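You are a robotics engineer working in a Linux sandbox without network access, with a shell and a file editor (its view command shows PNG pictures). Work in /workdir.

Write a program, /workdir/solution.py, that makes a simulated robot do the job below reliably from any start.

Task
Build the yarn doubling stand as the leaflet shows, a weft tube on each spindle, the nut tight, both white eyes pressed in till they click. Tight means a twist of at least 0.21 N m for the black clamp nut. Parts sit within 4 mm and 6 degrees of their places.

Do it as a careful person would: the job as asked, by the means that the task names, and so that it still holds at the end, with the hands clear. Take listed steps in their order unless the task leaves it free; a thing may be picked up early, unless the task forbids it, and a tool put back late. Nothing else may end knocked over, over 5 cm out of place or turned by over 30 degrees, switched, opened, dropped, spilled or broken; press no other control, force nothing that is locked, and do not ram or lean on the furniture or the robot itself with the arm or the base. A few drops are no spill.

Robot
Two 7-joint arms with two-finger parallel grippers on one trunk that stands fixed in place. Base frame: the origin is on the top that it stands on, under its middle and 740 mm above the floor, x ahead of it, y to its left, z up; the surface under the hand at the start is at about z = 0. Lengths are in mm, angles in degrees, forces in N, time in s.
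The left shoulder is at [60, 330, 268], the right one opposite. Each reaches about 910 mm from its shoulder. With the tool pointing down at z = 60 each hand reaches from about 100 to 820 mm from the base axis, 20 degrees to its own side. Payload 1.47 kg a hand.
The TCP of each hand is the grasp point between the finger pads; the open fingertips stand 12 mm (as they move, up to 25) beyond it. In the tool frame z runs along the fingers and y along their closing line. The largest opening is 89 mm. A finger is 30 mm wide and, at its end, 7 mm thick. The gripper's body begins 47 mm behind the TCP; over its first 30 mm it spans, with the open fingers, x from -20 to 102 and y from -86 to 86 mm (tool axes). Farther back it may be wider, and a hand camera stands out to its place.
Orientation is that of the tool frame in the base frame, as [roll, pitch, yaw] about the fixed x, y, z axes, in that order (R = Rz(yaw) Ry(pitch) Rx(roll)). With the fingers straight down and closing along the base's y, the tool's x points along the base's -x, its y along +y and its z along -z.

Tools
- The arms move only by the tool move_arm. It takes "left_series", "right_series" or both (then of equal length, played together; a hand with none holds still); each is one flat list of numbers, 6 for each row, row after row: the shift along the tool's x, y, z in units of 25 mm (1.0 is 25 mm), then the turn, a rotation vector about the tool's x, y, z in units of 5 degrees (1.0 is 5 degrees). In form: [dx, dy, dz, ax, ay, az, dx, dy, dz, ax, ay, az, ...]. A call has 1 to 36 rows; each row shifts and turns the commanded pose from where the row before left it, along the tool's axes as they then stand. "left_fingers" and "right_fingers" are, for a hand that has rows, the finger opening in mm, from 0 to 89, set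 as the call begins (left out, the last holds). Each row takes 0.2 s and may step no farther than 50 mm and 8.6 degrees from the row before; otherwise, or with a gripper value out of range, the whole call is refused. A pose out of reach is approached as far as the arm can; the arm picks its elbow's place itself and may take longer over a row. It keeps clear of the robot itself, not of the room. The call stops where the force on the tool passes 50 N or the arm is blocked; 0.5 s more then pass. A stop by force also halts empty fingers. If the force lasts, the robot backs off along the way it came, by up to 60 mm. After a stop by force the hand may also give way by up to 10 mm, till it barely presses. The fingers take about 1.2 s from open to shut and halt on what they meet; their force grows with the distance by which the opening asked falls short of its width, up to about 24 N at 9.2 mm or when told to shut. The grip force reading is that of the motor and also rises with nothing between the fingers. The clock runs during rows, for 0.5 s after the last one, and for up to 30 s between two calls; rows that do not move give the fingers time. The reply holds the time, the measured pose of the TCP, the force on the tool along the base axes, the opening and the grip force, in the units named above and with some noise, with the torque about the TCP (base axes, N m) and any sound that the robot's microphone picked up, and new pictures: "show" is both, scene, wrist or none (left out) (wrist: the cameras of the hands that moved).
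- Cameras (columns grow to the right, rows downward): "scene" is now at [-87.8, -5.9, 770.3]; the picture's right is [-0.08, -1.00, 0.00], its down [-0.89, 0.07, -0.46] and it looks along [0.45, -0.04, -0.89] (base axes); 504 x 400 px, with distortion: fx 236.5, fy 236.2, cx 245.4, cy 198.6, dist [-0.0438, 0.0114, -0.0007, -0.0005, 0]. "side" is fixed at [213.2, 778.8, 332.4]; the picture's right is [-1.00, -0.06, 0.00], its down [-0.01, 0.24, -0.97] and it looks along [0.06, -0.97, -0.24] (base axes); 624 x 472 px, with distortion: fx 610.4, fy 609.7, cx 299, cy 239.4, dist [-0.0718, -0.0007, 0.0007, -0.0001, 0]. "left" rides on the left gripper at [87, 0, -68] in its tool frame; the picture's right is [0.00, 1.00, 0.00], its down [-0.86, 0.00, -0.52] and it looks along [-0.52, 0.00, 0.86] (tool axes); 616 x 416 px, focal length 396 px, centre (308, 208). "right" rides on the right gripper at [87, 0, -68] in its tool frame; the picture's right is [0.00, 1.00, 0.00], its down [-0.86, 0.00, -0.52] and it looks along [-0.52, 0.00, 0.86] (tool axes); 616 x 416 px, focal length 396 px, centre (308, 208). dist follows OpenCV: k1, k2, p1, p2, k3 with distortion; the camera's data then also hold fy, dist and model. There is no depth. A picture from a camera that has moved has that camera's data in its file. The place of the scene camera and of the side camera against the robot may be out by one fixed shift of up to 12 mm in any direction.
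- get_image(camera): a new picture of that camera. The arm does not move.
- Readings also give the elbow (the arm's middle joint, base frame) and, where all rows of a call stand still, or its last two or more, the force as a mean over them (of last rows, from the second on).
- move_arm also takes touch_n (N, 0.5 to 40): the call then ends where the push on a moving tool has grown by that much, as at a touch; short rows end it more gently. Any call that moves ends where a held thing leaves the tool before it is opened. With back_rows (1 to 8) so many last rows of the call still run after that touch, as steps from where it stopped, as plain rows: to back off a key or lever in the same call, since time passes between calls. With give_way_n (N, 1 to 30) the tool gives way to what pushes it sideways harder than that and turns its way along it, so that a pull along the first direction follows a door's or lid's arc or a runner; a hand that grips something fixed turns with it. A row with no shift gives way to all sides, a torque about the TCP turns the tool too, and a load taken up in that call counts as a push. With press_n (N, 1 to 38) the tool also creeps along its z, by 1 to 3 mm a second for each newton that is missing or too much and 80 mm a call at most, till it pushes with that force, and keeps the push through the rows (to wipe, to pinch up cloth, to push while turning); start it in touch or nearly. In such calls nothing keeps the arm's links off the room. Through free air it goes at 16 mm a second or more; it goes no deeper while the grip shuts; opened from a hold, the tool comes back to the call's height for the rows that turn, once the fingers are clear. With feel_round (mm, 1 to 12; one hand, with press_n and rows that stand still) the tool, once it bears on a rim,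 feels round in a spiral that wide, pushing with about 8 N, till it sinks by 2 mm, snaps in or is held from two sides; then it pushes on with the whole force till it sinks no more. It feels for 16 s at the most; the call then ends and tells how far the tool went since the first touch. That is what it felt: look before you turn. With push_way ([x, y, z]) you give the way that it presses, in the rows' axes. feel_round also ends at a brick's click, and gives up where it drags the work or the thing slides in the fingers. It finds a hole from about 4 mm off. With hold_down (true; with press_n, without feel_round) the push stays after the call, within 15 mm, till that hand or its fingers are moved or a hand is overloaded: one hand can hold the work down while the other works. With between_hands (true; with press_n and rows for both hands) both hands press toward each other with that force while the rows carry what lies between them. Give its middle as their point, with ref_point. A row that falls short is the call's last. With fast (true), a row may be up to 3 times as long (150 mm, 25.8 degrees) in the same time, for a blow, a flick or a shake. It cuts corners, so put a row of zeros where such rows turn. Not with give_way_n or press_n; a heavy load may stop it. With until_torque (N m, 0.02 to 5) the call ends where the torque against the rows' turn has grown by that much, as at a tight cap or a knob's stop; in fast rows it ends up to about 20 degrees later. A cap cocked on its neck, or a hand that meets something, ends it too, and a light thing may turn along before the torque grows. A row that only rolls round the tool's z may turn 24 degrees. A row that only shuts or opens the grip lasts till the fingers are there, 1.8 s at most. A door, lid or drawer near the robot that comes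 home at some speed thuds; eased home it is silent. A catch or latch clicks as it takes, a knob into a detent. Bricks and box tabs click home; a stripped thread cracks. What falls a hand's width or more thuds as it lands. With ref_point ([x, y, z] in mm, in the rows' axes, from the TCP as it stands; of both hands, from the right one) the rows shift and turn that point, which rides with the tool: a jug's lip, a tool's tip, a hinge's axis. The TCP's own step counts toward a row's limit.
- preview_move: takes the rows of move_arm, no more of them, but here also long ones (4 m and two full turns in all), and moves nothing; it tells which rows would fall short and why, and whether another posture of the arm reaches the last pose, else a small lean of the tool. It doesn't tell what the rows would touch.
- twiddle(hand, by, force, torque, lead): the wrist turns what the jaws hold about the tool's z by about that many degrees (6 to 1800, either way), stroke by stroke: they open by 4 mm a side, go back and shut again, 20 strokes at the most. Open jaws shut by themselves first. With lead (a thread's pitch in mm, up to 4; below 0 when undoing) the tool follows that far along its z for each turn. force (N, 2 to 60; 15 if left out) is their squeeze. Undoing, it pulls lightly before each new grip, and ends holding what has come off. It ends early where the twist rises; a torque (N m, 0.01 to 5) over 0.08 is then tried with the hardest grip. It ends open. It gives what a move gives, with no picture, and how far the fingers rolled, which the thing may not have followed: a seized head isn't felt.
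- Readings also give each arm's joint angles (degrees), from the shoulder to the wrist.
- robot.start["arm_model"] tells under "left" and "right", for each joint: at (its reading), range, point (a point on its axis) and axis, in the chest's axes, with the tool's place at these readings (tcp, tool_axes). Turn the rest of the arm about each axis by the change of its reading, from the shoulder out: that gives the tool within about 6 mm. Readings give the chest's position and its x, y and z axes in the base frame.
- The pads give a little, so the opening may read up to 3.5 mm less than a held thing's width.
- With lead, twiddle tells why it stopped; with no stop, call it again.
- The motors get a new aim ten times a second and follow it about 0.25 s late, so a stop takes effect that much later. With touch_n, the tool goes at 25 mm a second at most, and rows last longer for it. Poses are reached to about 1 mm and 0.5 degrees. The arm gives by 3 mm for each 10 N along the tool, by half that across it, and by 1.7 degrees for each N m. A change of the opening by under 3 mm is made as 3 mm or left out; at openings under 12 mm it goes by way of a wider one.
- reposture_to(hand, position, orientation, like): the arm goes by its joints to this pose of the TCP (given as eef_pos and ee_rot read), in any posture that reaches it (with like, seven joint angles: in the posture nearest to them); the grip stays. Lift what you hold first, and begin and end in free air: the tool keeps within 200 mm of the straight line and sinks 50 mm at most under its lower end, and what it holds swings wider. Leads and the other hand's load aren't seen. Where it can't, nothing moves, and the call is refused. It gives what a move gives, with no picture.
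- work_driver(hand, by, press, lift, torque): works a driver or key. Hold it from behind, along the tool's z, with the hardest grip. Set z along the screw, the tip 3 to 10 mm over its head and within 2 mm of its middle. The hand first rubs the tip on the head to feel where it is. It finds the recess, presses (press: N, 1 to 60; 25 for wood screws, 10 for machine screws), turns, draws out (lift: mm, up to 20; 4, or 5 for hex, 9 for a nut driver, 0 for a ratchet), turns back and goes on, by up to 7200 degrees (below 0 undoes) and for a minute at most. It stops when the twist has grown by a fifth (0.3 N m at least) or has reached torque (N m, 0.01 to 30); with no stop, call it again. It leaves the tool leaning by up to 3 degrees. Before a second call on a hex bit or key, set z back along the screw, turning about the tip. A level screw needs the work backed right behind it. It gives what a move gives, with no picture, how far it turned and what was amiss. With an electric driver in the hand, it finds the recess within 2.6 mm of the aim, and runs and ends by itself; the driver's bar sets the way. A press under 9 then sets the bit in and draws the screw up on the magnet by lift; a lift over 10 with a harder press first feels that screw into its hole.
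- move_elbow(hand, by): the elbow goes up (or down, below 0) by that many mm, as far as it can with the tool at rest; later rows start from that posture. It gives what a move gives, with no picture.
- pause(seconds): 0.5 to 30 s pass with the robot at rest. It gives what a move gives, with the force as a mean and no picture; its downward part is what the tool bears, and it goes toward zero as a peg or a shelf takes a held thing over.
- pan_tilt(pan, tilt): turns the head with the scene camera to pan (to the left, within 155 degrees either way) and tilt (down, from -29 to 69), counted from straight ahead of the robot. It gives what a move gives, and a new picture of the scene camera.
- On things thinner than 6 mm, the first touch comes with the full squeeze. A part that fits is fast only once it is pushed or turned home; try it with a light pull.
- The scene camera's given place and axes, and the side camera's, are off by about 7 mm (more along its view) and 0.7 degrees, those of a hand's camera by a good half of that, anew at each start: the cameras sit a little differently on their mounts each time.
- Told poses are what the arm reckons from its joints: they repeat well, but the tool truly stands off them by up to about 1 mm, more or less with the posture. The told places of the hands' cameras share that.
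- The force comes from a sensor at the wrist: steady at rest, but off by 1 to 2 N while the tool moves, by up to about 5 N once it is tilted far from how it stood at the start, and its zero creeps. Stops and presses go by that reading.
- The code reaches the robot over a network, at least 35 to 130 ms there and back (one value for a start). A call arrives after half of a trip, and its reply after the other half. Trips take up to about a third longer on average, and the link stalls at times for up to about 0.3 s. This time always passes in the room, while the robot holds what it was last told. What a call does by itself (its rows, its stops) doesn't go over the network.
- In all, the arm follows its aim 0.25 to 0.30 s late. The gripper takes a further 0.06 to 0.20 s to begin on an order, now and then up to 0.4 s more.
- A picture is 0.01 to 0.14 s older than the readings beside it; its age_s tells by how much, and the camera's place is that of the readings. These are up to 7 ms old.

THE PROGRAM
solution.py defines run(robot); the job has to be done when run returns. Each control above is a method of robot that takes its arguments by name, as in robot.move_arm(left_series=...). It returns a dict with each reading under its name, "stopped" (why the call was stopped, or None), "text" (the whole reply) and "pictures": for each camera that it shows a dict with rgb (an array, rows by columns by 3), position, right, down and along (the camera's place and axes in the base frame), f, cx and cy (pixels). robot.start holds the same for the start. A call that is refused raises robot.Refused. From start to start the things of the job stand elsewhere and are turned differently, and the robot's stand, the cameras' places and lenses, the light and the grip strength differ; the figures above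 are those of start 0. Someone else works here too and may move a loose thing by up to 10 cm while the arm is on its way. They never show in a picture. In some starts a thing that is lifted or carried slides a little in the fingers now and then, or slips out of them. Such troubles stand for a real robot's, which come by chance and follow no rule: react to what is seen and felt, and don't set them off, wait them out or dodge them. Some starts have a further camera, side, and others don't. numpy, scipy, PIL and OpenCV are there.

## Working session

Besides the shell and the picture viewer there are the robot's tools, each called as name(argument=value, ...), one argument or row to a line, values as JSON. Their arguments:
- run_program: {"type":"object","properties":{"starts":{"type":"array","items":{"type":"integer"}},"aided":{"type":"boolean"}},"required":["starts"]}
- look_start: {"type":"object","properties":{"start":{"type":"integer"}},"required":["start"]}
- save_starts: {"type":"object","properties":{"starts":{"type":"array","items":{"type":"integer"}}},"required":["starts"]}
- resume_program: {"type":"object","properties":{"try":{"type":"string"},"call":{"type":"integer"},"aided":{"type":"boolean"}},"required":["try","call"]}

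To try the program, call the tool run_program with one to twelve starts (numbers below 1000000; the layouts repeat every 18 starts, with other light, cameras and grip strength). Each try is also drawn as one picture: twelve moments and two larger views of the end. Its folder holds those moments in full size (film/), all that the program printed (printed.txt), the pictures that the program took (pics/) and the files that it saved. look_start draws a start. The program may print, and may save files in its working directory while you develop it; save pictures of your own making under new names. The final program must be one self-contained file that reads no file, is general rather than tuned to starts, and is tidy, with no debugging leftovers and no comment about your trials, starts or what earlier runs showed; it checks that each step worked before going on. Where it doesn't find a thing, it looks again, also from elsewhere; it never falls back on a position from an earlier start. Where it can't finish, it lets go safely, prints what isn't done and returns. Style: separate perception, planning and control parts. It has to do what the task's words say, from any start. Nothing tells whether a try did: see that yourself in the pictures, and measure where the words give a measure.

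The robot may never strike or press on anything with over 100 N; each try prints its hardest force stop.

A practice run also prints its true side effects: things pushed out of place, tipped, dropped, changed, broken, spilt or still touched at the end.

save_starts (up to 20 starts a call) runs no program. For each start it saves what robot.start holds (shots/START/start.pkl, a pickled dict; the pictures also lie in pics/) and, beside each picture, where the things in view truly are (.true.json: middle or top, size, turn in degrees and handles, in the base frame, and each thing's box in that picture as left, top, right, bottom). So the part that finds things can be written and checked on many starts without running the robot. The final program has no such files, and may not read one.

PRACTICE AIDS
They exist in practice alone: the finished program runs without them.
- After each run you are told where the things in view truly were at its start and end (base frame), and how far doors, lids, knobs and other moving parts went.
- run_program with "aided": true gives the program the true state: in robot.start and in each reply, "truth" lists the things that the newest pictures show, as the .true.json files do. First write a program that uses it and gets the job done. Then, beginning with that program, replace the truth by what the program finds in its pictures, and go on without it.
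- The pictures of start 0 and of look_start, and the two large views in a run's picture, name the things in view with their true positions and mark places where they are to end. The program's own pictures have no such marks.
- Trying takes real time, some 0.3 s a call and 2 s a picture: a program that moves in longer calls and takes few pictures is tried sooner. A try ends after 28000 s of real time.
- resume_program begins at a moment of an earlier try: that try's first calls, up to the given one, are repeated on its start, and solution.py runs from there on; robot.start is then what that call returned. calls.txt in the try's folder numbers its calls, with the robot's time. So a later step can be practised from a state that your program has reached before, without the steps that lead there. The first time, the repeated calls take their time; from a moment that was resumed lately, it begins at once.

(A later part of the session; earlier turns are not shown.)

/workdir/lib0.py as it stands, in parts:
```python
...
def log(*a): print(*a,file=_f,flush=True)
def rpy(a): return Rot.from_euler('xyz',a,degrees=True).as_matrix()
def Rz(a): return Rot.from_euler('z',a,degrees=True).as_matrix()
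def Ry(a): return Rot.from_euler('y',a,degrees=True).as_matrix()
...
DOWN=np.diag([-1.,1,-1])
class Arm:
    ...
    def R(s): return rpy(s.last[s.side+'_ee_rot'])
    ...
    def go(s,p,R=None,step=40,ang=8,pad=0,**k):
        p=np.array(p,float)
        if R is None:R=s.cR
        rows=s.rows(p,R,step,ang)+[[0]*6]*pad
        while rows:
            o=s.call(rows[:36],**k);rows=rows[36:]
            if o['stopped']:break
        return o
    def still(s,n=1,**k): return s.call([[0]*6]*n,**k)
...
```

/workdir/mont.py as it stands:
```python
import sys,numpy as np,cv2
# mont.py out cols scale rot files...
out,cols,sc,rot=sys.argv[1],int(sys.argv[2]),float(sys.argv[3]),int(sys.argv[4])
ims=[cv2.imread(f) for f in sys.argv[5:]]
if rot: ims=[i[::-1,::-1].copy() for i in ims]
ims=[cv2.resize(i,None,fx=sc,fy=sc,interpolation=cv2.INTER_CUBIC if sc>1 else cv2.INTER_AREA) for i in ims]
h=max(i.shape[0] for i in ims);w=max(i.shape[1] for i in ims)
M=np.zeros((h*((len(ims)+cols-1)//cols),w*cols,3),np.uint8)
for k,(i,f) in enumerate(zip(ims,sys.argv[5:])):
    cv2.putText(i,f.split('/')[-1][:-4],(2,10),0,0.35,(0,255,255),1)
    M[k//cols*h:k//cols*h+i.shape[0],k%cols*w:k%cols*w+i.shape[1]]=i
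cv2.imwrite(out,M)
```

View /workdir/pics/a.png

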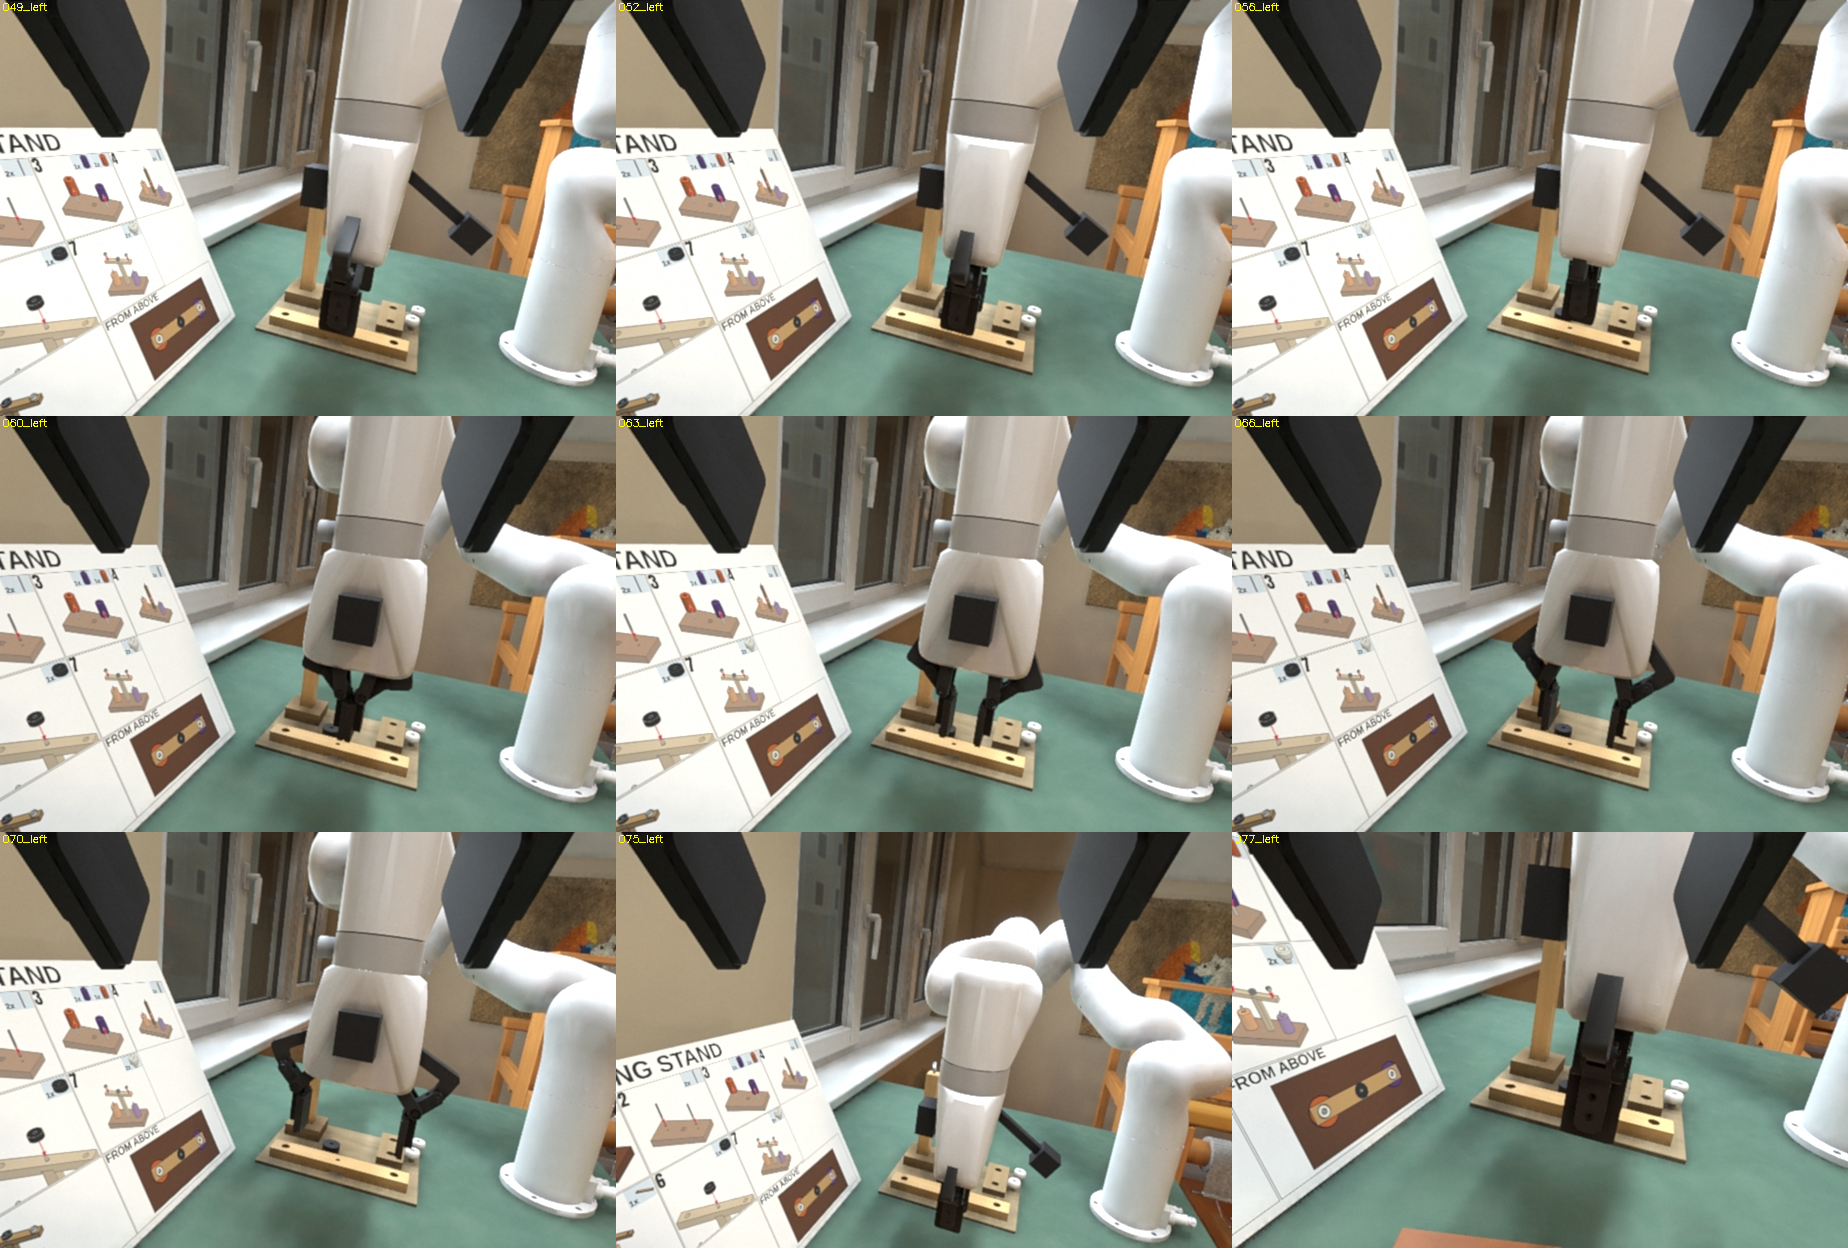

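```bash
cd /workdir; cat > rect.py <<'E'
import numpy as np,cv2,json
def load(f):
    c=json.load(open(f[:-4]+'.json'));c['img']=cv2.imread(f);return c
def rect(c,o,u,v,ur,vr,s=3,grid=10):
    U,V=np.meshgrid(np.arange(ur[0],ur[1],1/s),np.arange(vr[0],vr[1],1/s))
    P=np.array(o)+U[...,None]*np.array(u)+V[...,None]*np.array(v)-np.array(c['position'])
    z=P@np.array(c['along']);x=P@np.array(c['right'])/z*c['f']+c['cx'];y=P@np.array(c['down'])/z*c['f']+c['cy']
    im=cv2.remap(c['img'],x.astype('f4'),y.astype('f4'),cv2.INTER_CUBIC)
    im=(255*(im/255.)**0.65).astype('u1')
    ov=im.copy()
    for a in range(int(np.ceil(ur[0]/grid))*grid,ur[1],grid):
        cv2.line(ov,(int((a-ur[0])*s),0),(int((a-ur[0])*s),9999),(255,255,0),1)
        if a%(2*grid)==0:cv2.putText(im,str(a),(int((a-ur[0])*s),10),0,.35,(0,0,255))
    for a in range(int(np.ceil(vr[0]/grid))*grid,vr[1],grid):
        cv2.line(ov,(0,int((a-vr[0])*s)),(9999,int((a-vr[0])*s)),(255,255,0),1)
        if a%(2*grid)==0:cv2.putText(im,str(a),(0,int((a-vr[0])*s)),0,.35,(0,0,255))
    return cv2.addWeighted(im,.8,ov,.2,0)
E
python3 -c "
from rect import *
d='runs/004_start2/pics/'
a=[rect(load(d+'056_left.png'),[330.6,-60,149.3],[-1,0,0],[0,0,-1],(-80,130),(-200,40),2.5)]
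for n in ('063','066','070'): a.append(rect(load(d+n+'_left.png'),[330.4,-60,149.6],[-1,0,0],[0,0,-1],(-90,90),(-200,40),2.5))
cv2.imwrite('pics/a.png',np.hstack(a))
import pickle
from scipy.spatial.transform import Rotation as Rot
for s in range(18):
  st=pickle.load(open(f'shots/{s}/start.pkl','rb'))
  o=[]
  for h in ('left','right'):
    c=st['pictures'][h];R=Rot.from_euler('xyz',st[h+'_ee_rot'],degrees=True).as_matrix()
    o+=[(R.T@(c['position']-st[h+'_eef_pos'])).round(1),(R.T@c['along']).round(3),c['f'],c['cx'],'dist' in c]
  if s<8:print(*o)
"
```

```text
[ 86.8   1.2 -67.3] [-0.517 -0.001  0.856] 396.4 308.0 False [ 86.3   0.6 -67.5] [-0.517 -0.001  0.856] 396.4 308.0 False
[ 87.2   0.5 -67.5] [-0.518 -0.     0.855] 396.4 308.0 False [ 86.7   0.3 -67.8] [-0.518 -0.     0.856] 396.4 308.0 False
[ 87.3  -0.3 -67.2] [-0.516 -0.001  0.856] 396.4 308.0 False [ 87.2  -0.4 -67.5] [-0.517  0.001  0.856] 396.4 308.0 False
[ 85.6   0.6 -67.8] [-0.517 -0.001  0.856] 396.4 308.0 False [ 86.    0.  -67.9] [-0.516 -0.001  0.856] 396.4 308.0 False
[ 86.2   0.7 -67.3] [-0.519 -0.002  0.855] 396.4 308.0 False [ 86.1   0.4 -67.8] [-0.518 -0.003  0.855] 396.4 308.0 False
[ 85.5  -0.9 -67.5] [-0.516  0.     0.857] 396.4 308.0 False [ 88.3  -0.3 -66.7] [-0.516 -0.001  0.856] 396.4 308.0 False
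[ 85.6   0.1 -68. ] [-0.516 -0.     0.857] 396.4 308.0 False [ 86.    0.1 -67.7] [-0.517 -0.002  0.856] 396.4 308.0 False
[ 86.8  -1.1 -67.4] [-0.518 -0.     0.856] 396.4 308.0 False [ 86.9  -0.5 -67.8] [-0.517 -0.001  0.856] 396.4 308.0 False
```

View /workdir/pics/a.png

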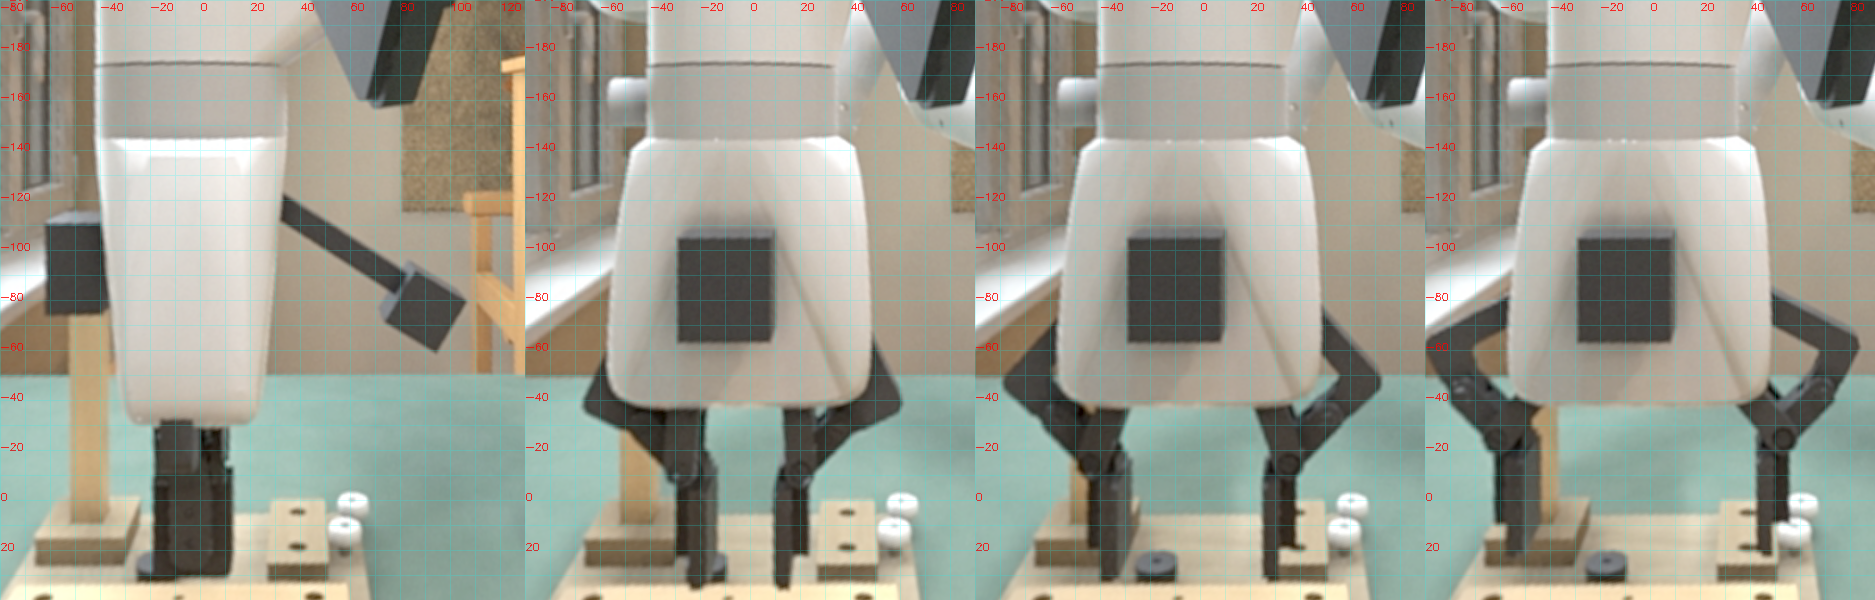

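```bash
cd /workdir; df -h . | tail -1
cat > kin0.py <<'E'
class Kin:
    def __init__(s,start,side):
        m=start['arm_model'][side];s.side=side
        C=np.array(start['chest axes']).T;c=np.array(start['chest position'])
        s.at=np.array(m['at']);s.rng=np.array(m['range']);s.pt=np.array(m['point'])@C.T+c
        s.ax=np.array(m['axis'])@C.T;s.ax/=np.linalg.norm(s.ax,axis=1)[:,None]
        s.tcp=C@m['tcp']+c;s.R0=rpy(start[side+'_ee_rot'])
    def fk(s,q):
        Rs=Rot.from_rotvec(s.ax*(q-s.at)[:,None],degrees=True).as_matrix()
        R=np.eye(3);t=np.zeros(3);P=[];A=[]
        for r,p,a in zip(Rs,s.pt,s.ax):
            P.append(R@p+t);A.append(R@a)
            t=t+R@(p-r@p);R=R@r
        return R@s.tcp+t,R@s.R0,np.array(P),np.array(A)
    def ik(s,p,R,sw=0):
        az=np.degrees(np.arctan2(*(p-R[:,2]*150-s.pt[0])[1::-1]))
        q=np.array([az*s.ax[0,2]+sw,-20,-sw,130,0,70,0.]);free=[0,1,3,4,5,6]
        _,Rc,_,A=s.fk(q); d=Rc.T@R
        q[6]=np.degrees(np.arctan2(d[1,0]-d[0,1],d[0,0]+d[1,1]))*np.sign(A[6]@Rc[:,2])
        for i in range(60):
            pc,Rc,P,A=s.fk(q)
            e=np.r_[p-pc,200*Rot.from_matrix(R@Rc.T).as_rotvec()]
            if np.linalg.norm(e)<.05:break
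            J=np.c_[np.cross(A,pc-P),200*A].T[:,free]
            dq=np.degrees(np.linalg.solve(J.T@J+25*np.eye(6),J.T@e))
            q[free]+=dq*min(1,20/abs(dq).max())
        q[6]=(q[6]+180)%360-180
        return q
def rep(A,p,R,sw=0):
    K=Kin(A.r.start,A.side);p=np.array(p,float);q=K.ik(p,R,sw);t=time.time()
    try:
        o=A.r.reposture_to(hand=A.side,position=list(map(float,p)),orientation=list(map(float,Rot.from_matrix(R).as_euler('xyz',degrees=True))),like=list(map(float,np.clip(q,K.rng[:,0],K.rng[:,1]))))
    except A.r.Refused as e:
        log('REFUSED',e,p,q);return False
    A.last=o;A.cp=p;A.cR=R
    log('rep',A.side,'%.1f'%(time.time()-t),o['time_s'],p,'err',A.p-p,q.round(),o[A.side+'_joint angles'],o['stopped'])
    return True
REC=[]
def snap(A,tag=''):
    import cv2
    A.still(1)
    o=A.r.get_image(camera=A.side);c=dict(o['pictures'][A.side]);c['rgb']=cv2.imencode('.png',c['rgb'])[1]
    REC.append(dict(pic=c,tag=tag,side=A.side,p=A.p,R=A.R,w=A.last[A.side+'_width'],truth=o.get('truth'),q=A.last[A.side+'_joint angles']))
def dump(robot): pickle.dump((robot.start.get('truth'),REC),open('rec.pkl','wb'))
def toolR(yaw,tilt=0): return Rz(yaw+180)@Ry(tilt)@DOWN   # yaw: direction of camera side
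E
cat lib0.py kin0.py > solution.py; cat >> solution.py <<'E'
def run(robot):
    L=Arm(robot,'left');Rr=Arm(robot,'right')
    T={t['name']:t for t in robot.start['truth']}
    for A,sg in ((L,1),(Rr,-1)):
        rep(A,[330,sg*290,330],toolR(sg*90,15));snap(A,'survey')
    for A,sg in ((L,1),(Rr,-1)):
        rep(A,[340,sg*290,330],toolR(0,20));snap(A,'survey')
        rep(A,[340,sg*30,330],toolR(0,20));snap(A,'survey')
        b=np.array([t for t in REC[-1]['truth'] if 'block' in t['name']][0]['centre'])
        az=np.degrees(np.arctan2(b[1]-sg*330,b[0]-60))
        for dy in (135,45,-45,-135):
            rep(A,[b[0],b[1],170],toolR(az+sg*dy));snap(A,'calib')
        rep(A,[b[0],b[1],170],toolR(az,22));snap(A,'calib')
        A.go([b[0],b[1],90],toolR(az));snap(A,'calib')
        if sg==1:
            for ax in (0,1):
                for d in [.25]*6+[-.25]*8: A.go(A.cp+np.eye(3)[ax]*d)
            for d in [-1]*5+[1]*3+[-3]*2: A.go(A.cp+[0,0,d])
        A.go([b[0],b[1],330])
        rep(A,[300,sg*330,330],toolR(0))
    dump(robot)
E
```

```text
/dev/vda        252G  1.5G   80G   2% /
```

run_program(
  starts=[4],
  aided=true,
)

```text
start 4: the program ran to its end; ended at 109 s after 96 calls; force stops 0; side effects: none; picture: runs/005_start4/film.png
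truly, at the start (base frame, mm): dark oak block middle [303.0, -36.0, 17.0], turned 122.0 degrees; steel spindle middle [414.0, 270.0, 68.0], turned -94.0 degrees; orange weft tube middle [271.0, 307.0, 41.0], turned 12.0 degrees; steel spindle middle [408.0, 190.0, 68.0], turned -94.0 degrees; purple weft tube middle [361.0, 303.0, 44.0], turned 56.0 degrees; square post middle [445.0, -359.0, 109.0], turned -89.0 degrees; guide bar middle [368.0, -265.0, 14.0], turned 1.0 degrees; black clamp nut middle [355.0, -361.0, 14.0], turned 82.0 degrees; white thread eye middle [239.0, -344.0, 10.0], turned 161.0 degrees; white thread eye middle [352.0, -320.0, 16.0], turned -87.0 degrees; weft board middle [366.0, 233.0, 14.0], turned -94.0 degrees; fittings board middle [369.0, -320.0, 13.0], turned -89.0 degrees; doubling stand leaflet middle [606.0, -45.0, 133.0], turned -89.0 degrees; blue towel middle [290.0, 516.0, 26.0], its own corners [[234.0, 430.0, 9.0], [267.0, 485.0, 1.0], [325.0, 600.0, 1.0], [230.0, 480.0, 14.0]], 16% lying open
truly, at the end (base frame, mm): dark oak block middle [303.0, -36.0, 17.0], turned 122.0 degrees; steel spindle middle [414.0, 270.0, 68.0], turned -94.0 degrees; orange weft tube middle [271.0, 307.0, 41.0], turned 12.0 degrees; steel spindle middle [408.0, 190.0, 68.0], turned -94.0 degrees; purple weft tube middle [361.0, 303.0, 44.0], turned 56.0 degrees; square post middle [445.0, -359.0, 109.0], turned -89.0 degrees; guide bar middle [368.0, -265.0, 14.0], turned 1.0 degrees; black clamp nut middle [355.0, -361.0, 14.0], turned 82.0 degrees; white thread eye middle [239.0, -344.0, 10.0], turned 161.0 degrees; white thread eye middle [352.0, -320.0, 16.0], turned -87.0 degrees; fittings board middle [369.0, -320.0, 13.0],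 turned -89.0 degrees; weft board middle [366.0, 233.0, 14.0], turned -94.0 degrees; blue towel middle [290.0, 516.0, 26.0], its own corners [[234.0, 430.0, 9.0], [267.0, 485.0, 1.0], [325.0, 600.0, 1.0], [230.0, 480.0, 14.0]], 16% lying open
```

```bash
cd /workdir; d=$(ls -d runs/*|tail -1); grep -E '^rep|REF' $d/log.txt | cut -c1-200 | head -11; grep -v '^rep' $d/log.txt | sed -n 10,50p | sed 's/F \[.*None//' | cut -d' ' -f5-
```

```text
rep left 5.5 6.0 [330. 290. 330.] err [0.1 0.2 0.1] [ 21. -37.   0. 133. -14.  90. 112.] [18.6, -37.3, 1.7, 133.1, -13.0, 89.2, 110.5] None
rep right 5.0 12.7 [ 330. -290.  330.] err [-0.5 -0.2  0.4] [ 21. -37.   0. 133. -14.  90. 112.] [18.2, -37.3, 2.0, 133.1, -12.9, 89.3, 110.3] None
rep left 2.2 16.6 [340. 290. 330.] err [0.1 0.3 0.2] [ 11. -57.   0. 149.  -4.  68.  12.] [10.4, -56.9, 0.4, 149.0, -3.6, 68.4, 11.4] None
rep left 1.1 19.5 [340.  30. 330.] err [-0.6 -0.7  0.1] [ 55. -23.   0. 127. -18.  65.  61.] [57.2, -23.1, -1.6, 127.2, -18.5, 65.6, 61.9] None
rep left 1.4 22.8 [303. -36. 170.] err [ 0.1 -0.3 -0.2] [ 56.  -2.   0. 129.  -0.  53. 135.] [50.4, -1.7, 5.9, 129.0, 0.4, 52.7, 134.8] None
rep left 2.3 26.4 [303. -36. 170.] err [ 0.2 -0.1 -0.2] [ 56.  -2.   0. 129.   0.  53.  45.] [50.0, -1.5, 6.4, 128.7, 0.2, 53.0, 45.0] None
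rep left 2.0 29.9 [303. -36. 170.] err [ 0.  -0.1  0. ] [ 56.  -2.   0. 129.  -0.  53. -45.] [49.7, -1.7, 6.6, 128.9, 0.3, 52.8, -45.2] None
rep left 2.2 33.5 [303. -36. 170.] err [-0.3 -0.1 -0.4] [  56.   -2.    0.  129.   -0.   53. -135.] [49.6, -1.7, 6.8, 129.0, 0.2, 52.7, -135.0] None
rep left 3.1 38.0 [303. -36. 170.] err [ 0.3 -0.4  0. ] [ 56. -13.   0. 150.   0.  22.  -0.] [54.9, -13.1, 1.6, 149.5, 1.4, 21.7, -1.0] None
rep left 1.9 77.7 [300. 330. 330.] err [-0.5  0.5 -0.5] [ -0. -47.   0. 138.   0.  89.  -0.] [0.2, -47.6, -0.2, 138.6, 0.0, 88.9, -0.1] None
rep right 2.5 80.4 [ 340. -290.  330.] err [-0.4  0.1 -0.1] [ 11. -57.   0. 149.  -4.  68.  12.] [10.4, -57.0, 0.4, 149.1, -3.6, 68.3, 11.6] None
cmd [303. -36.  90.] err [ 0.8 -0.1 -0.5] [ 0.06 -0.08  0.02]  [53.7, 6.9, 2.6, 133.9, -0.6, 39.3, 0.4]
cmd [303. -36.  90.] err [ 0.4  0.2 -0.3] [-0.03 -0.14 -0.08]  [53.8, 6.7, 2.6, 134.0, -0.7, 39.2, 0.4]
cmd [303.25 -36.    90.  ] err [ 0.25  0.1  -0.3 ] [-0.03 -0.14 -0.08]  [53.8, 6.7, 2.6, 134.0, -0.7, 39.2, 0.4]
cmd [303.5 -36.   90. ] err [ 0.   0.1 -0.3] [-0.03 -0.14 -0.08]  [53.8, 6.7, 2.6, 134.0, -0.7, 39.2, 0.4]
cmd [303.75 -36.    90.  ] err [-0.25  0.1  -0.3 ] [-0.03 -0.14 -0.08]  [53.8, 6.7, 2.6, 134.0, -0.7, 39.2, 0.4]
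cmd [304. -36.  90.] err [-0.5  0.1 -0.3] [-0.03 -0.14 -0.08]  [53.8, 6.7, 2.6, 134.0, -0.7, 39.2, 0.4]
cmd [304.25 -36.    90.  ] err [ 0.05  0.2  -0.2 ] [-0.03 -0.14  0.02]  [53.7, 6.8, 2.6, 133.9, -0.7, 39.2, 0.3]
cmd [304.5 -36.   90. ] err [-0.3  0.2 -0.3] [-0.03 -0.14 -0.08]  [53.7, 6.8, 2.6, 133.9, -0.7, 39.2, 0.3]
cmd [304.25 -36.    90.  ] err [-0.05  0.2  -0.3 ] [-0.03 -0.14 -0.08]  [53.7, 6.8, 2.6, 133.9, -0.7, 39.2, 0.3]
cmd [304. -36.  90.] err [ 0.2  0.2 -0.3] [-0.03 -0.14 -0.08]  [53.7, 6.8, 2.6, 133.9, -0.7, 39.2, 0.3]
cmd [303.75 -36.    90.  ] err [-0.35  0.1  -0.2 ] [-0.03 -0.14 -0.08]  [53.8, 6.7, 2.6, 134.1, -0.7, 39.1, 0.5]
cmd [303.5 -36.   90. ] err [ 0.1  0.1 -0.2] [-0.03 -0.14 -0.08]  [53.8, 6.8, 2.6, 134.0, -0.7, 39.1, 0.4]
cmd [303.25 -36.    90.  ] err [ 0.35  0.2  -0.2 ] [-0.03 -0.14 -0.08]  [53.8, 6.8, 2.6, 134.0, -0.7, 39.1, 0.4]
cmd [303. -36.  90.] err [ 0.6  0.2 -0.2] [-0.03 -0.14 -0.08]  [53.8, 6.8, 2.6, 134.0, -0.7, 39.1, 0.4]
cmd [302.75 -36.    90.  ] err [-0.25  0.2  -0.3 ] [-0.03 -0.14 -0.08]  [53.8, 6.7, 2.7, 134.2, -0.7, 39.1, 0.6]
cmd [302.5 -36.   90. ] err [ 0.1  0.2 -0.2] [-0.03 -0.14 -0.08]  [53.8, 6.7, 2.7, 134.2, -0.7, 39.1, 0.6]
cmd [302.5  -35.75  90.  ] err [ 0.1  -0.05 -0.2 ] [-0.03 -0.14 -0.08]  [53.8, 6.7, 2.7, 134.2, -0.7, 39.1, 0.6]
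cmd [302.5 -35.5  90. ] err [ 0.1 -0.3 -0.2] [-0.03 -0.14 -0.08]  [53.8, 6.7, 2.7, 134.2, -0.7, 39.1, 0.6]
cmd [302.5  -35.25  90.  ] err [ 0.1  -0.55 -0.2 ] [-0.03 -0.14 -0.08]  [53.8, 6.7, 2.7, 134.2, -0.7, 39.1, 0.5]
cmd [302.5 -35.   90. ] err [ 0.2  0.3 -0.2] [-0.03 -0.14  0.02]  [53.8, 6.5, 2.7, 134.4, -0.7, 39.1, 0.5]
cmd [302.5  -34.75  90.  ] err [ 0.2  -0.05 -0.1 ] [-0.03 -0.14 -0.08]  [53.8, 6.5, 2.7, 134.3, -0.7, 39.1, 0.5]
cmd [302.5 -34.5  90. ] err [ 0.2 -0.3 -0.2] [-0.03 -0.14 -0.08]  [53.8, 6.5, 2.7, 134.3, -0.7, 39.1, 0.5]
cmd [302.5  -34.75  90.  ] err [ 0.1  -0.05 -0.1 ] [-0.03 -0.14 -0.08]  [53.8, 6.5, 2.7, 134.3, -0.7, 39.1, 0.5]
cmd [302.5 -35.   90. ] err [ 0.1  0.2 -0.2] [-0.03 -0.14 -0.08]  [53.8, 6.5, 2.7, 134.3, -0.7, 39.1, 0.5]
cmd [302.5  -35.25  90.  ] err [ 0.2   0.45 -0.1 ] [-0.03 -0.14 -0.08]  [53.8, 6.5, 2.7, 134.3, -0.7, 39.1, 0.5]
cmd [302.5 -35.5  90. ] err [-0.1 -0.4 -0.3] [-0.03 -0.14 -0.08]  [53.8, 6.7, 2.7, 134.1, -0.7, 39.1, 0.6]
cmd [302.5  -35.75  90.  ] err [-0.1  -0.05 -0.3 ] [-0.03 -0.14 -0.08]  [53.8, 6.7, 2.7, 134.2, -0.7, 39.1, 0.6]
cmd [302.5 -36.   90. ] err [-0.1  0.2 -0.3] [-0.03 -0.14 -0.08]  [53.8, 6.7, 2.7, 134.2, -0.7, 39.1, 0.6]
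cmd [302.5  -36.25  90.  ] err [-0.1   0.45 -0.3 ] [-0.03 -0.14 -0.08]  [53.8, 6.7, 2.7, 134.2, -0.7, 39.1, 0.6]
cmd [302.5 -36.5  90. ] err [-0.1  0.7 -0.3] [-0.03 -0.14 -0.08]  [53.8, 6.7, 2.7, 134.2, -0.7, 39.1, 0.6]
cmd [302.5 -36.5  89. ] err [-0.2 -0.3  0.6] [-0.03 -0.14 -0.08]  [53.8, 6.8, 2.7, 134.0, -0.7, 39.1, 0.6]
cmd [302.5 -36.5  88. ] err [-0.2 -0.2  0.3] [ 0.06 -0.08 -0.08]  [53.8, 7.0, 2.7, 134.0, -0.7, 39.0, 0.7]
cmd [302.5 -36.5  87. ] err [-0.2 -0.1  0.5] [ 0.06 -0.08 -0.08]  [53.8, 7.1, 2.8, 134.1, -0.7, 38.8, 0.7]
cmd [302.5 -36.5  86. ] err [-0.1 -0.3  0.2] [ 0.06 -0.08 -0.08]  [53.8, 7.2, 2.8, 134.1, -0.7, 38.6, 0.7]
cmd [302.5 -36.5  85. ] err [-0.2  0.1  0. ] [ 0.06 -0.08 -0.08]  [53.8, 7.4, 2.8, 134.2, -0.7, 38.4, 0.7]
cmd [302.5 -36.5  86. ] err [-0.2 -0.1  0.3] [-0.03 -0.14 -0.08]  [53.8, 7.2, 2.8, 134.2, -0.7, 38.6, 0.7]
cmd [302.5 -36.5  87. ] err [-0.2 -0.1  0.1] [-0.03 -0.14 -0.08]  [53.8, 7.1, 2.8, 134.1, -0.7, 38.7, 0.7]
cmd [302.5 -36.5  88. ] err [-0.3 -0.2  0.3] [-0.03 -0.14 -0.08]  [53.8, 7.0, 2.8, 134.1, -0.7, 38.9, 0.6]
cmd [302.5 -36.5  85. ] err [-0.3 -0.3 -0.1] [ 0.06 -0.08 -0.08]  [53.8, 7.4, 2.8, 134.2, -0.8, 38.4, 0.7]
cmd [302.5 -36.5  82. ] err [0.2 0.5 0.1] [-0.03 -0.14 -0.08]  [53.7, 7.7, 2.8, 134.4, -0.8, 37.8, 0.6]
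cmd [303. -36. 330.] err [-0.1  0.7 -0.2] [-0.03 -0.14  0.02]  [51.6, -8.0, 4.4, 109.0, 0.5, 78.9, -0.5]
```

```bash
cd /workdir; f=(runs/005_start4/pics/*_{left,right}.png); ls runs/005_start4/pics/*.png | xargs -n1 basename | tr '\n' ' '; python3 mont.py pics/a.png 3 1 0 ${f[1]} ${f[2]} ${f[3]} ${f[11]} ${f[12]} ${f[14]} ${f[15]} ${f[18]} ${f[19]}; python3 -c "
import pickle,numpy as np
np.set_printoptions(suppress=True,precision=2)
t,R=pickle.load(open('runs/005_start4/rec.pkl','rb'))
for r in R: print(r['side'],r['R'].T@(r['pic']['position']-r['p']),(r['R'].T@r['pic']['along'])*100)
"
```

```text
000_left.png 000_right.png 000_scene.png 000_side.png 004_left.png 008_right.png 011_left.png 015_left.png 018_left.png 022_left.png 025_left.png 029_left.png 033_left.png 036_left.png 087_right.png 090_right.png 094_right.png 097_right.png 101_right.png 104_right.png 108_right.png 111_right.png left [ 87.32   0.6  -67.21] [-51.99   0.06  85.42]
right [ 86.38  -0.27 -67.75] [-51.55  -0.19  85.69]
left [ 86.89  -0.92 -67.45] [-51.56   0.26  85.69]
left [ 87.08  -0.78 -67.39] [-51.68   0.3   85.6 ]
left [ 87.33   0.2  -67.71] [-51.87   0.03  85.49]
left [ 86.73  -1.09 -67.6 ] [-51.51   0.19  85.71]
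left [ 85.59  -0.26 -67.8 ] [-51.53  -0.16  85.7 ]
left [ 86.43   1.05 -67.7 ] [-51.9   -0.29  85.48]
left [ 86.14  -0.51 -68.09] [-51.41  -0.05  85.77]
left [ 86.07  -0.79 -67.55] [-51.53   0.03  85.7 ]
right [ 87.01  -0.41 -67.62] [-51.57   0.25  85.67]
right [ 87.05  -0.14 -67.61] [-51.65   0.19  85.63]
right [ 86.06  -0.17 -67.75] [-51.52  -0.1   85.7 ]
right [ 86.92  -0.62 -67.71] [-51.62   0.16  85.65]
right [ 87.07   0.57 -67.95] [-51.92  -0.01  85.46]
right [ 86.16   0.32 -67.9 ] [-51.84  -0.15  85.52]
right [ 86.91  -0.03 -67.56] [-51.85   0.17  85.51]
right [ 86.9    0.25 -67.9 ] [-51.78   0.15  85.55]
```

View /workdir/pics/a.png

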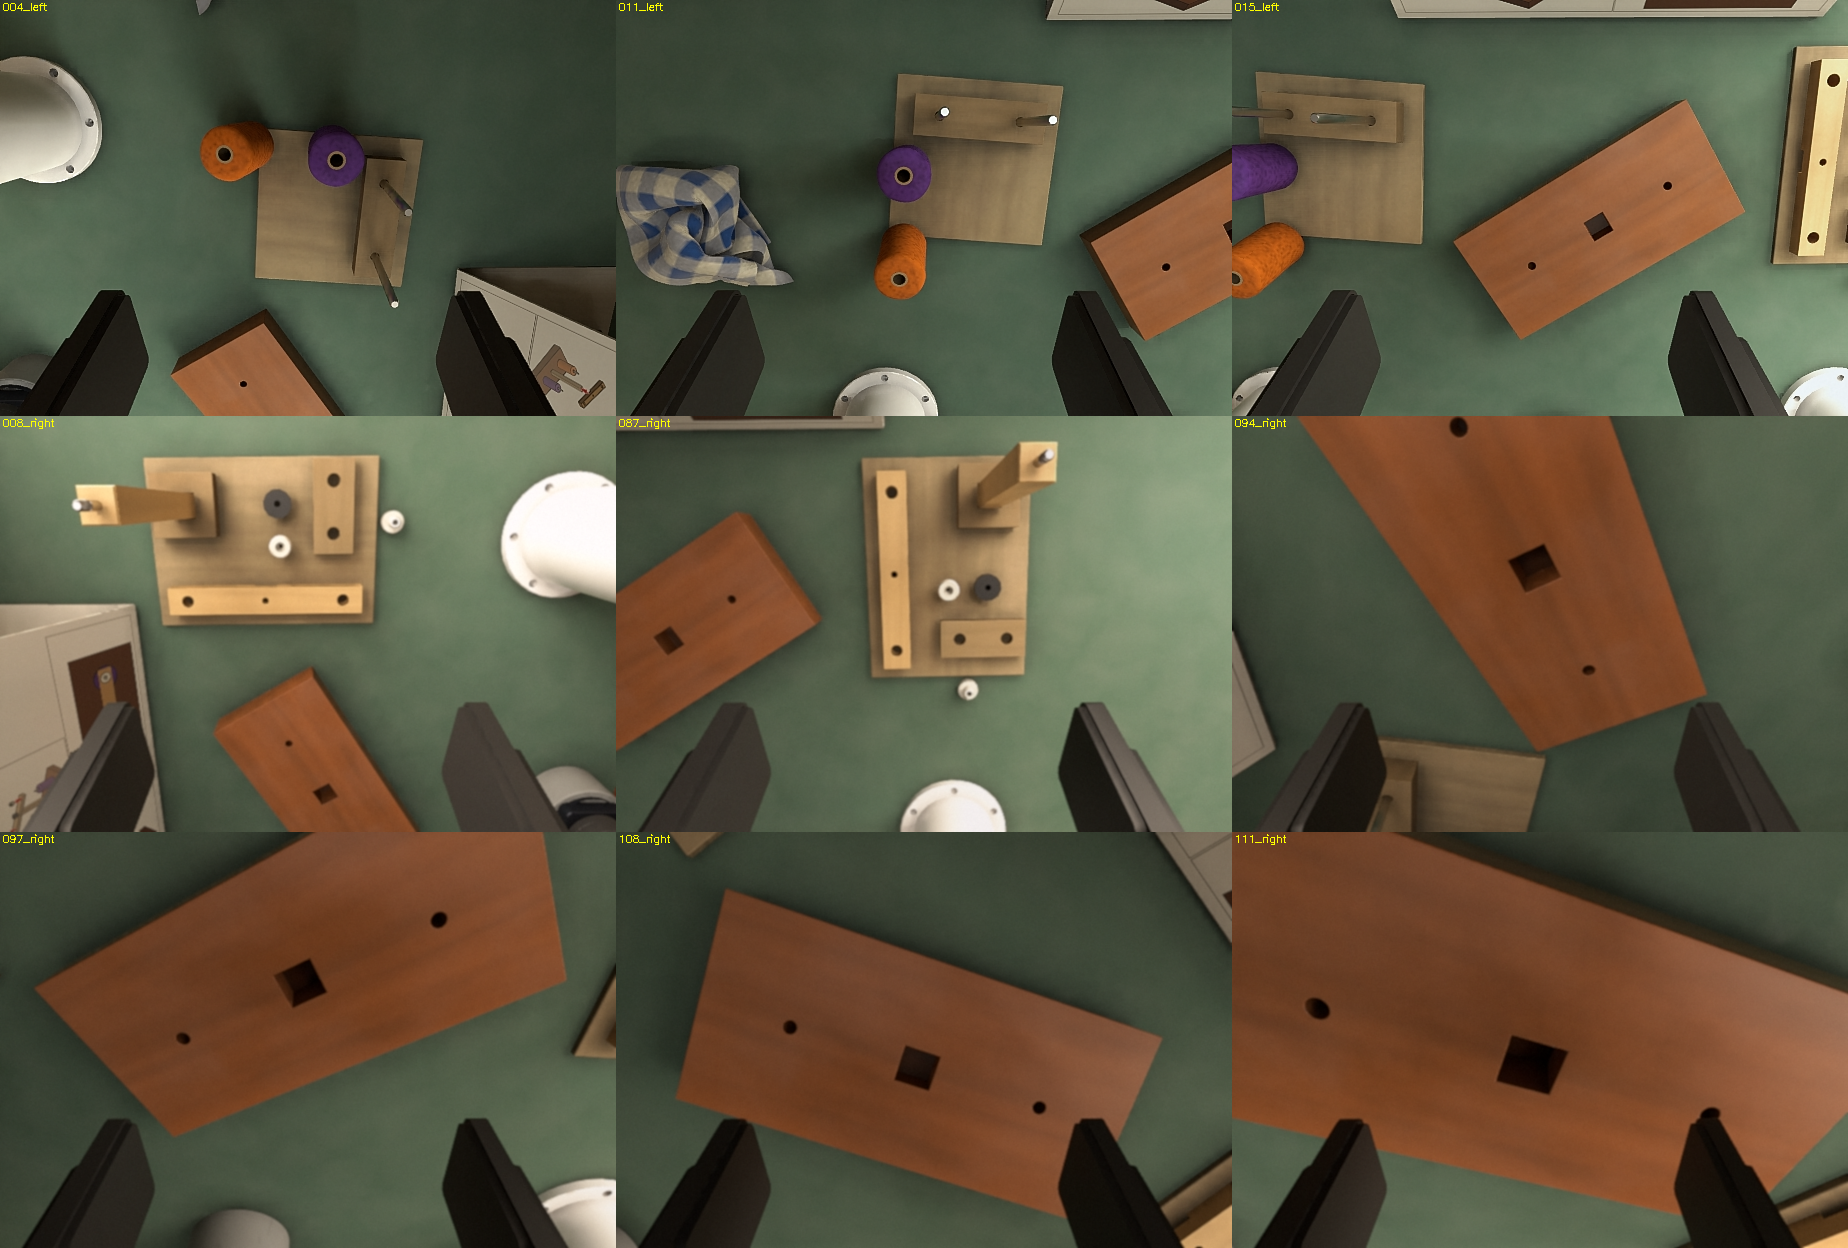

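```bash
cd /workdir; python3 -c "
import pickle,numpy as np
from scipy.spatial.transform import Rotation as Rot
np.set_printoptions(suppress=True,precision=2,linewidth=200)
t,R=pickle.load(open('runs/005_start4/rec.pkl','rb'))
a=np.array([-.517,0,.856]);a/=np.linalg.norm(a);M=np.c_[[0,1,0],np.cross(a,[0,1,0]),a]
for r in R:
  c=r['pic'];C=np.c_[c['right'],c['down'],c['along']]
  print(r['side'],r['p'],c['position']-r['p']-r['R']@[86.5,0,-67.7],Rot.from_matrix(C@(r['R']@M).T).as_rotvec(degrees=True))
"
```

```text
left [330.1 290.2 330.1] [ 0.61  0.92 -0.27] [-0.19 -0.03  0.01]
right [ 329.5 -290.2  330.4] [0.27 0.13 0.02] [-0.1  -0.1  -0.03]
left [340.2 290.2 330.4] [ 0.45  0.92 -0.1 ] [-0.15 -0.1  -0.01]
left [340.   30.  330.1] [ 0.65  0.78 -0.1 ] [-0.18 -0.01 -0.05]
left [303.  -36.2 170.1] [0.36 0.78 0.  ] [-0.12 -0.02 -0.03]
left [303.2 -36.1 169.8] [ 0.43  1.03 -0.1 ] [-0.19 -0.09 -0.07]
left [302.9 -36.  169.9] [0.43 0.85 0.1 ] [-0.13 -0.09  0.01]
left [302.8 -36.1 169.6] [0.28 1.01 0.  ] [-0.18 -0.1  -0.06]
left [303.4 -36.4 170.3] [0.16 0.69 0.22] [-0.14 -0.13 -0.03]
left [303.4 -35.8  89.7] [ 0.42  0.8  -0.15] [-0.1  -0.06  0.03]
right [ 339.6 -289.7  329.8] [0.51 0.4  0.1 ] [-0.14 -0.08  0.  ]
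right [339.7 -30.  330. ] [0.55 0.14 0.1 ] [-0.12 -0.03 -0.06]
right [303.1 -35.7 169.8] [0.13 0.46 0.05] [-0.11 -0.07 -0.01]
right [303.  -35.9 169.5] [0.36 0.65 0.  ] [-0.1  -0.07  0.  ]
right [303.2 -36.3 169.9] [0.51 0.62 0.25] [-0.15 -0.02 -0.03]
right [303.3 -36.2 169.7] [0.31 0.35 0.2 ] [-0.11 -0.1   0.03]
right [303.7 -35.6 170. ] [0.26 0.35 0.02] [-0.14 -0.02 -0.04]
right [302.9 -35.9  89.9] [0.45 0.15 0.2 ] [-0.12 -0.07 -0.05]
```

```bash
cd /workdir; python3 -c "
from rect import *
d='runs/003_start0/pics/'
c=load(d+'027_right.png')
a=[rect(c,[310,-330,z],[0,-1,0],[-1,0,0],(-95,95),(-125,125),2.6) for z in (6,18,26)]
c=load(d+'039_left.png')
a.append(rect(c,[288,247,28],[-.017,-1,0],[-1,.017,0],(-95,95),(-125,125),2.6))
cv2.imwrite('pics/a.png',np.hstack(a))
def crop(f,x,y,r): return cv2.resize(cv2.imread(f)[::-1,::-1][max(0,y-r):max(0,y-r)+2*r,x-r:x+r],(400,400),interpolation=cv2.INTER_CUBIC)
cv2.imwrite('pics/b.png',np.hstack([crop(d+'037_right.png',304,60,40),crop(d+'035_right.png',358,297,40),crop(d+'037_right.png',306,224,45),crop(d+'021_right.png',288,39,22)]))
"
```

```text
(no output)
```

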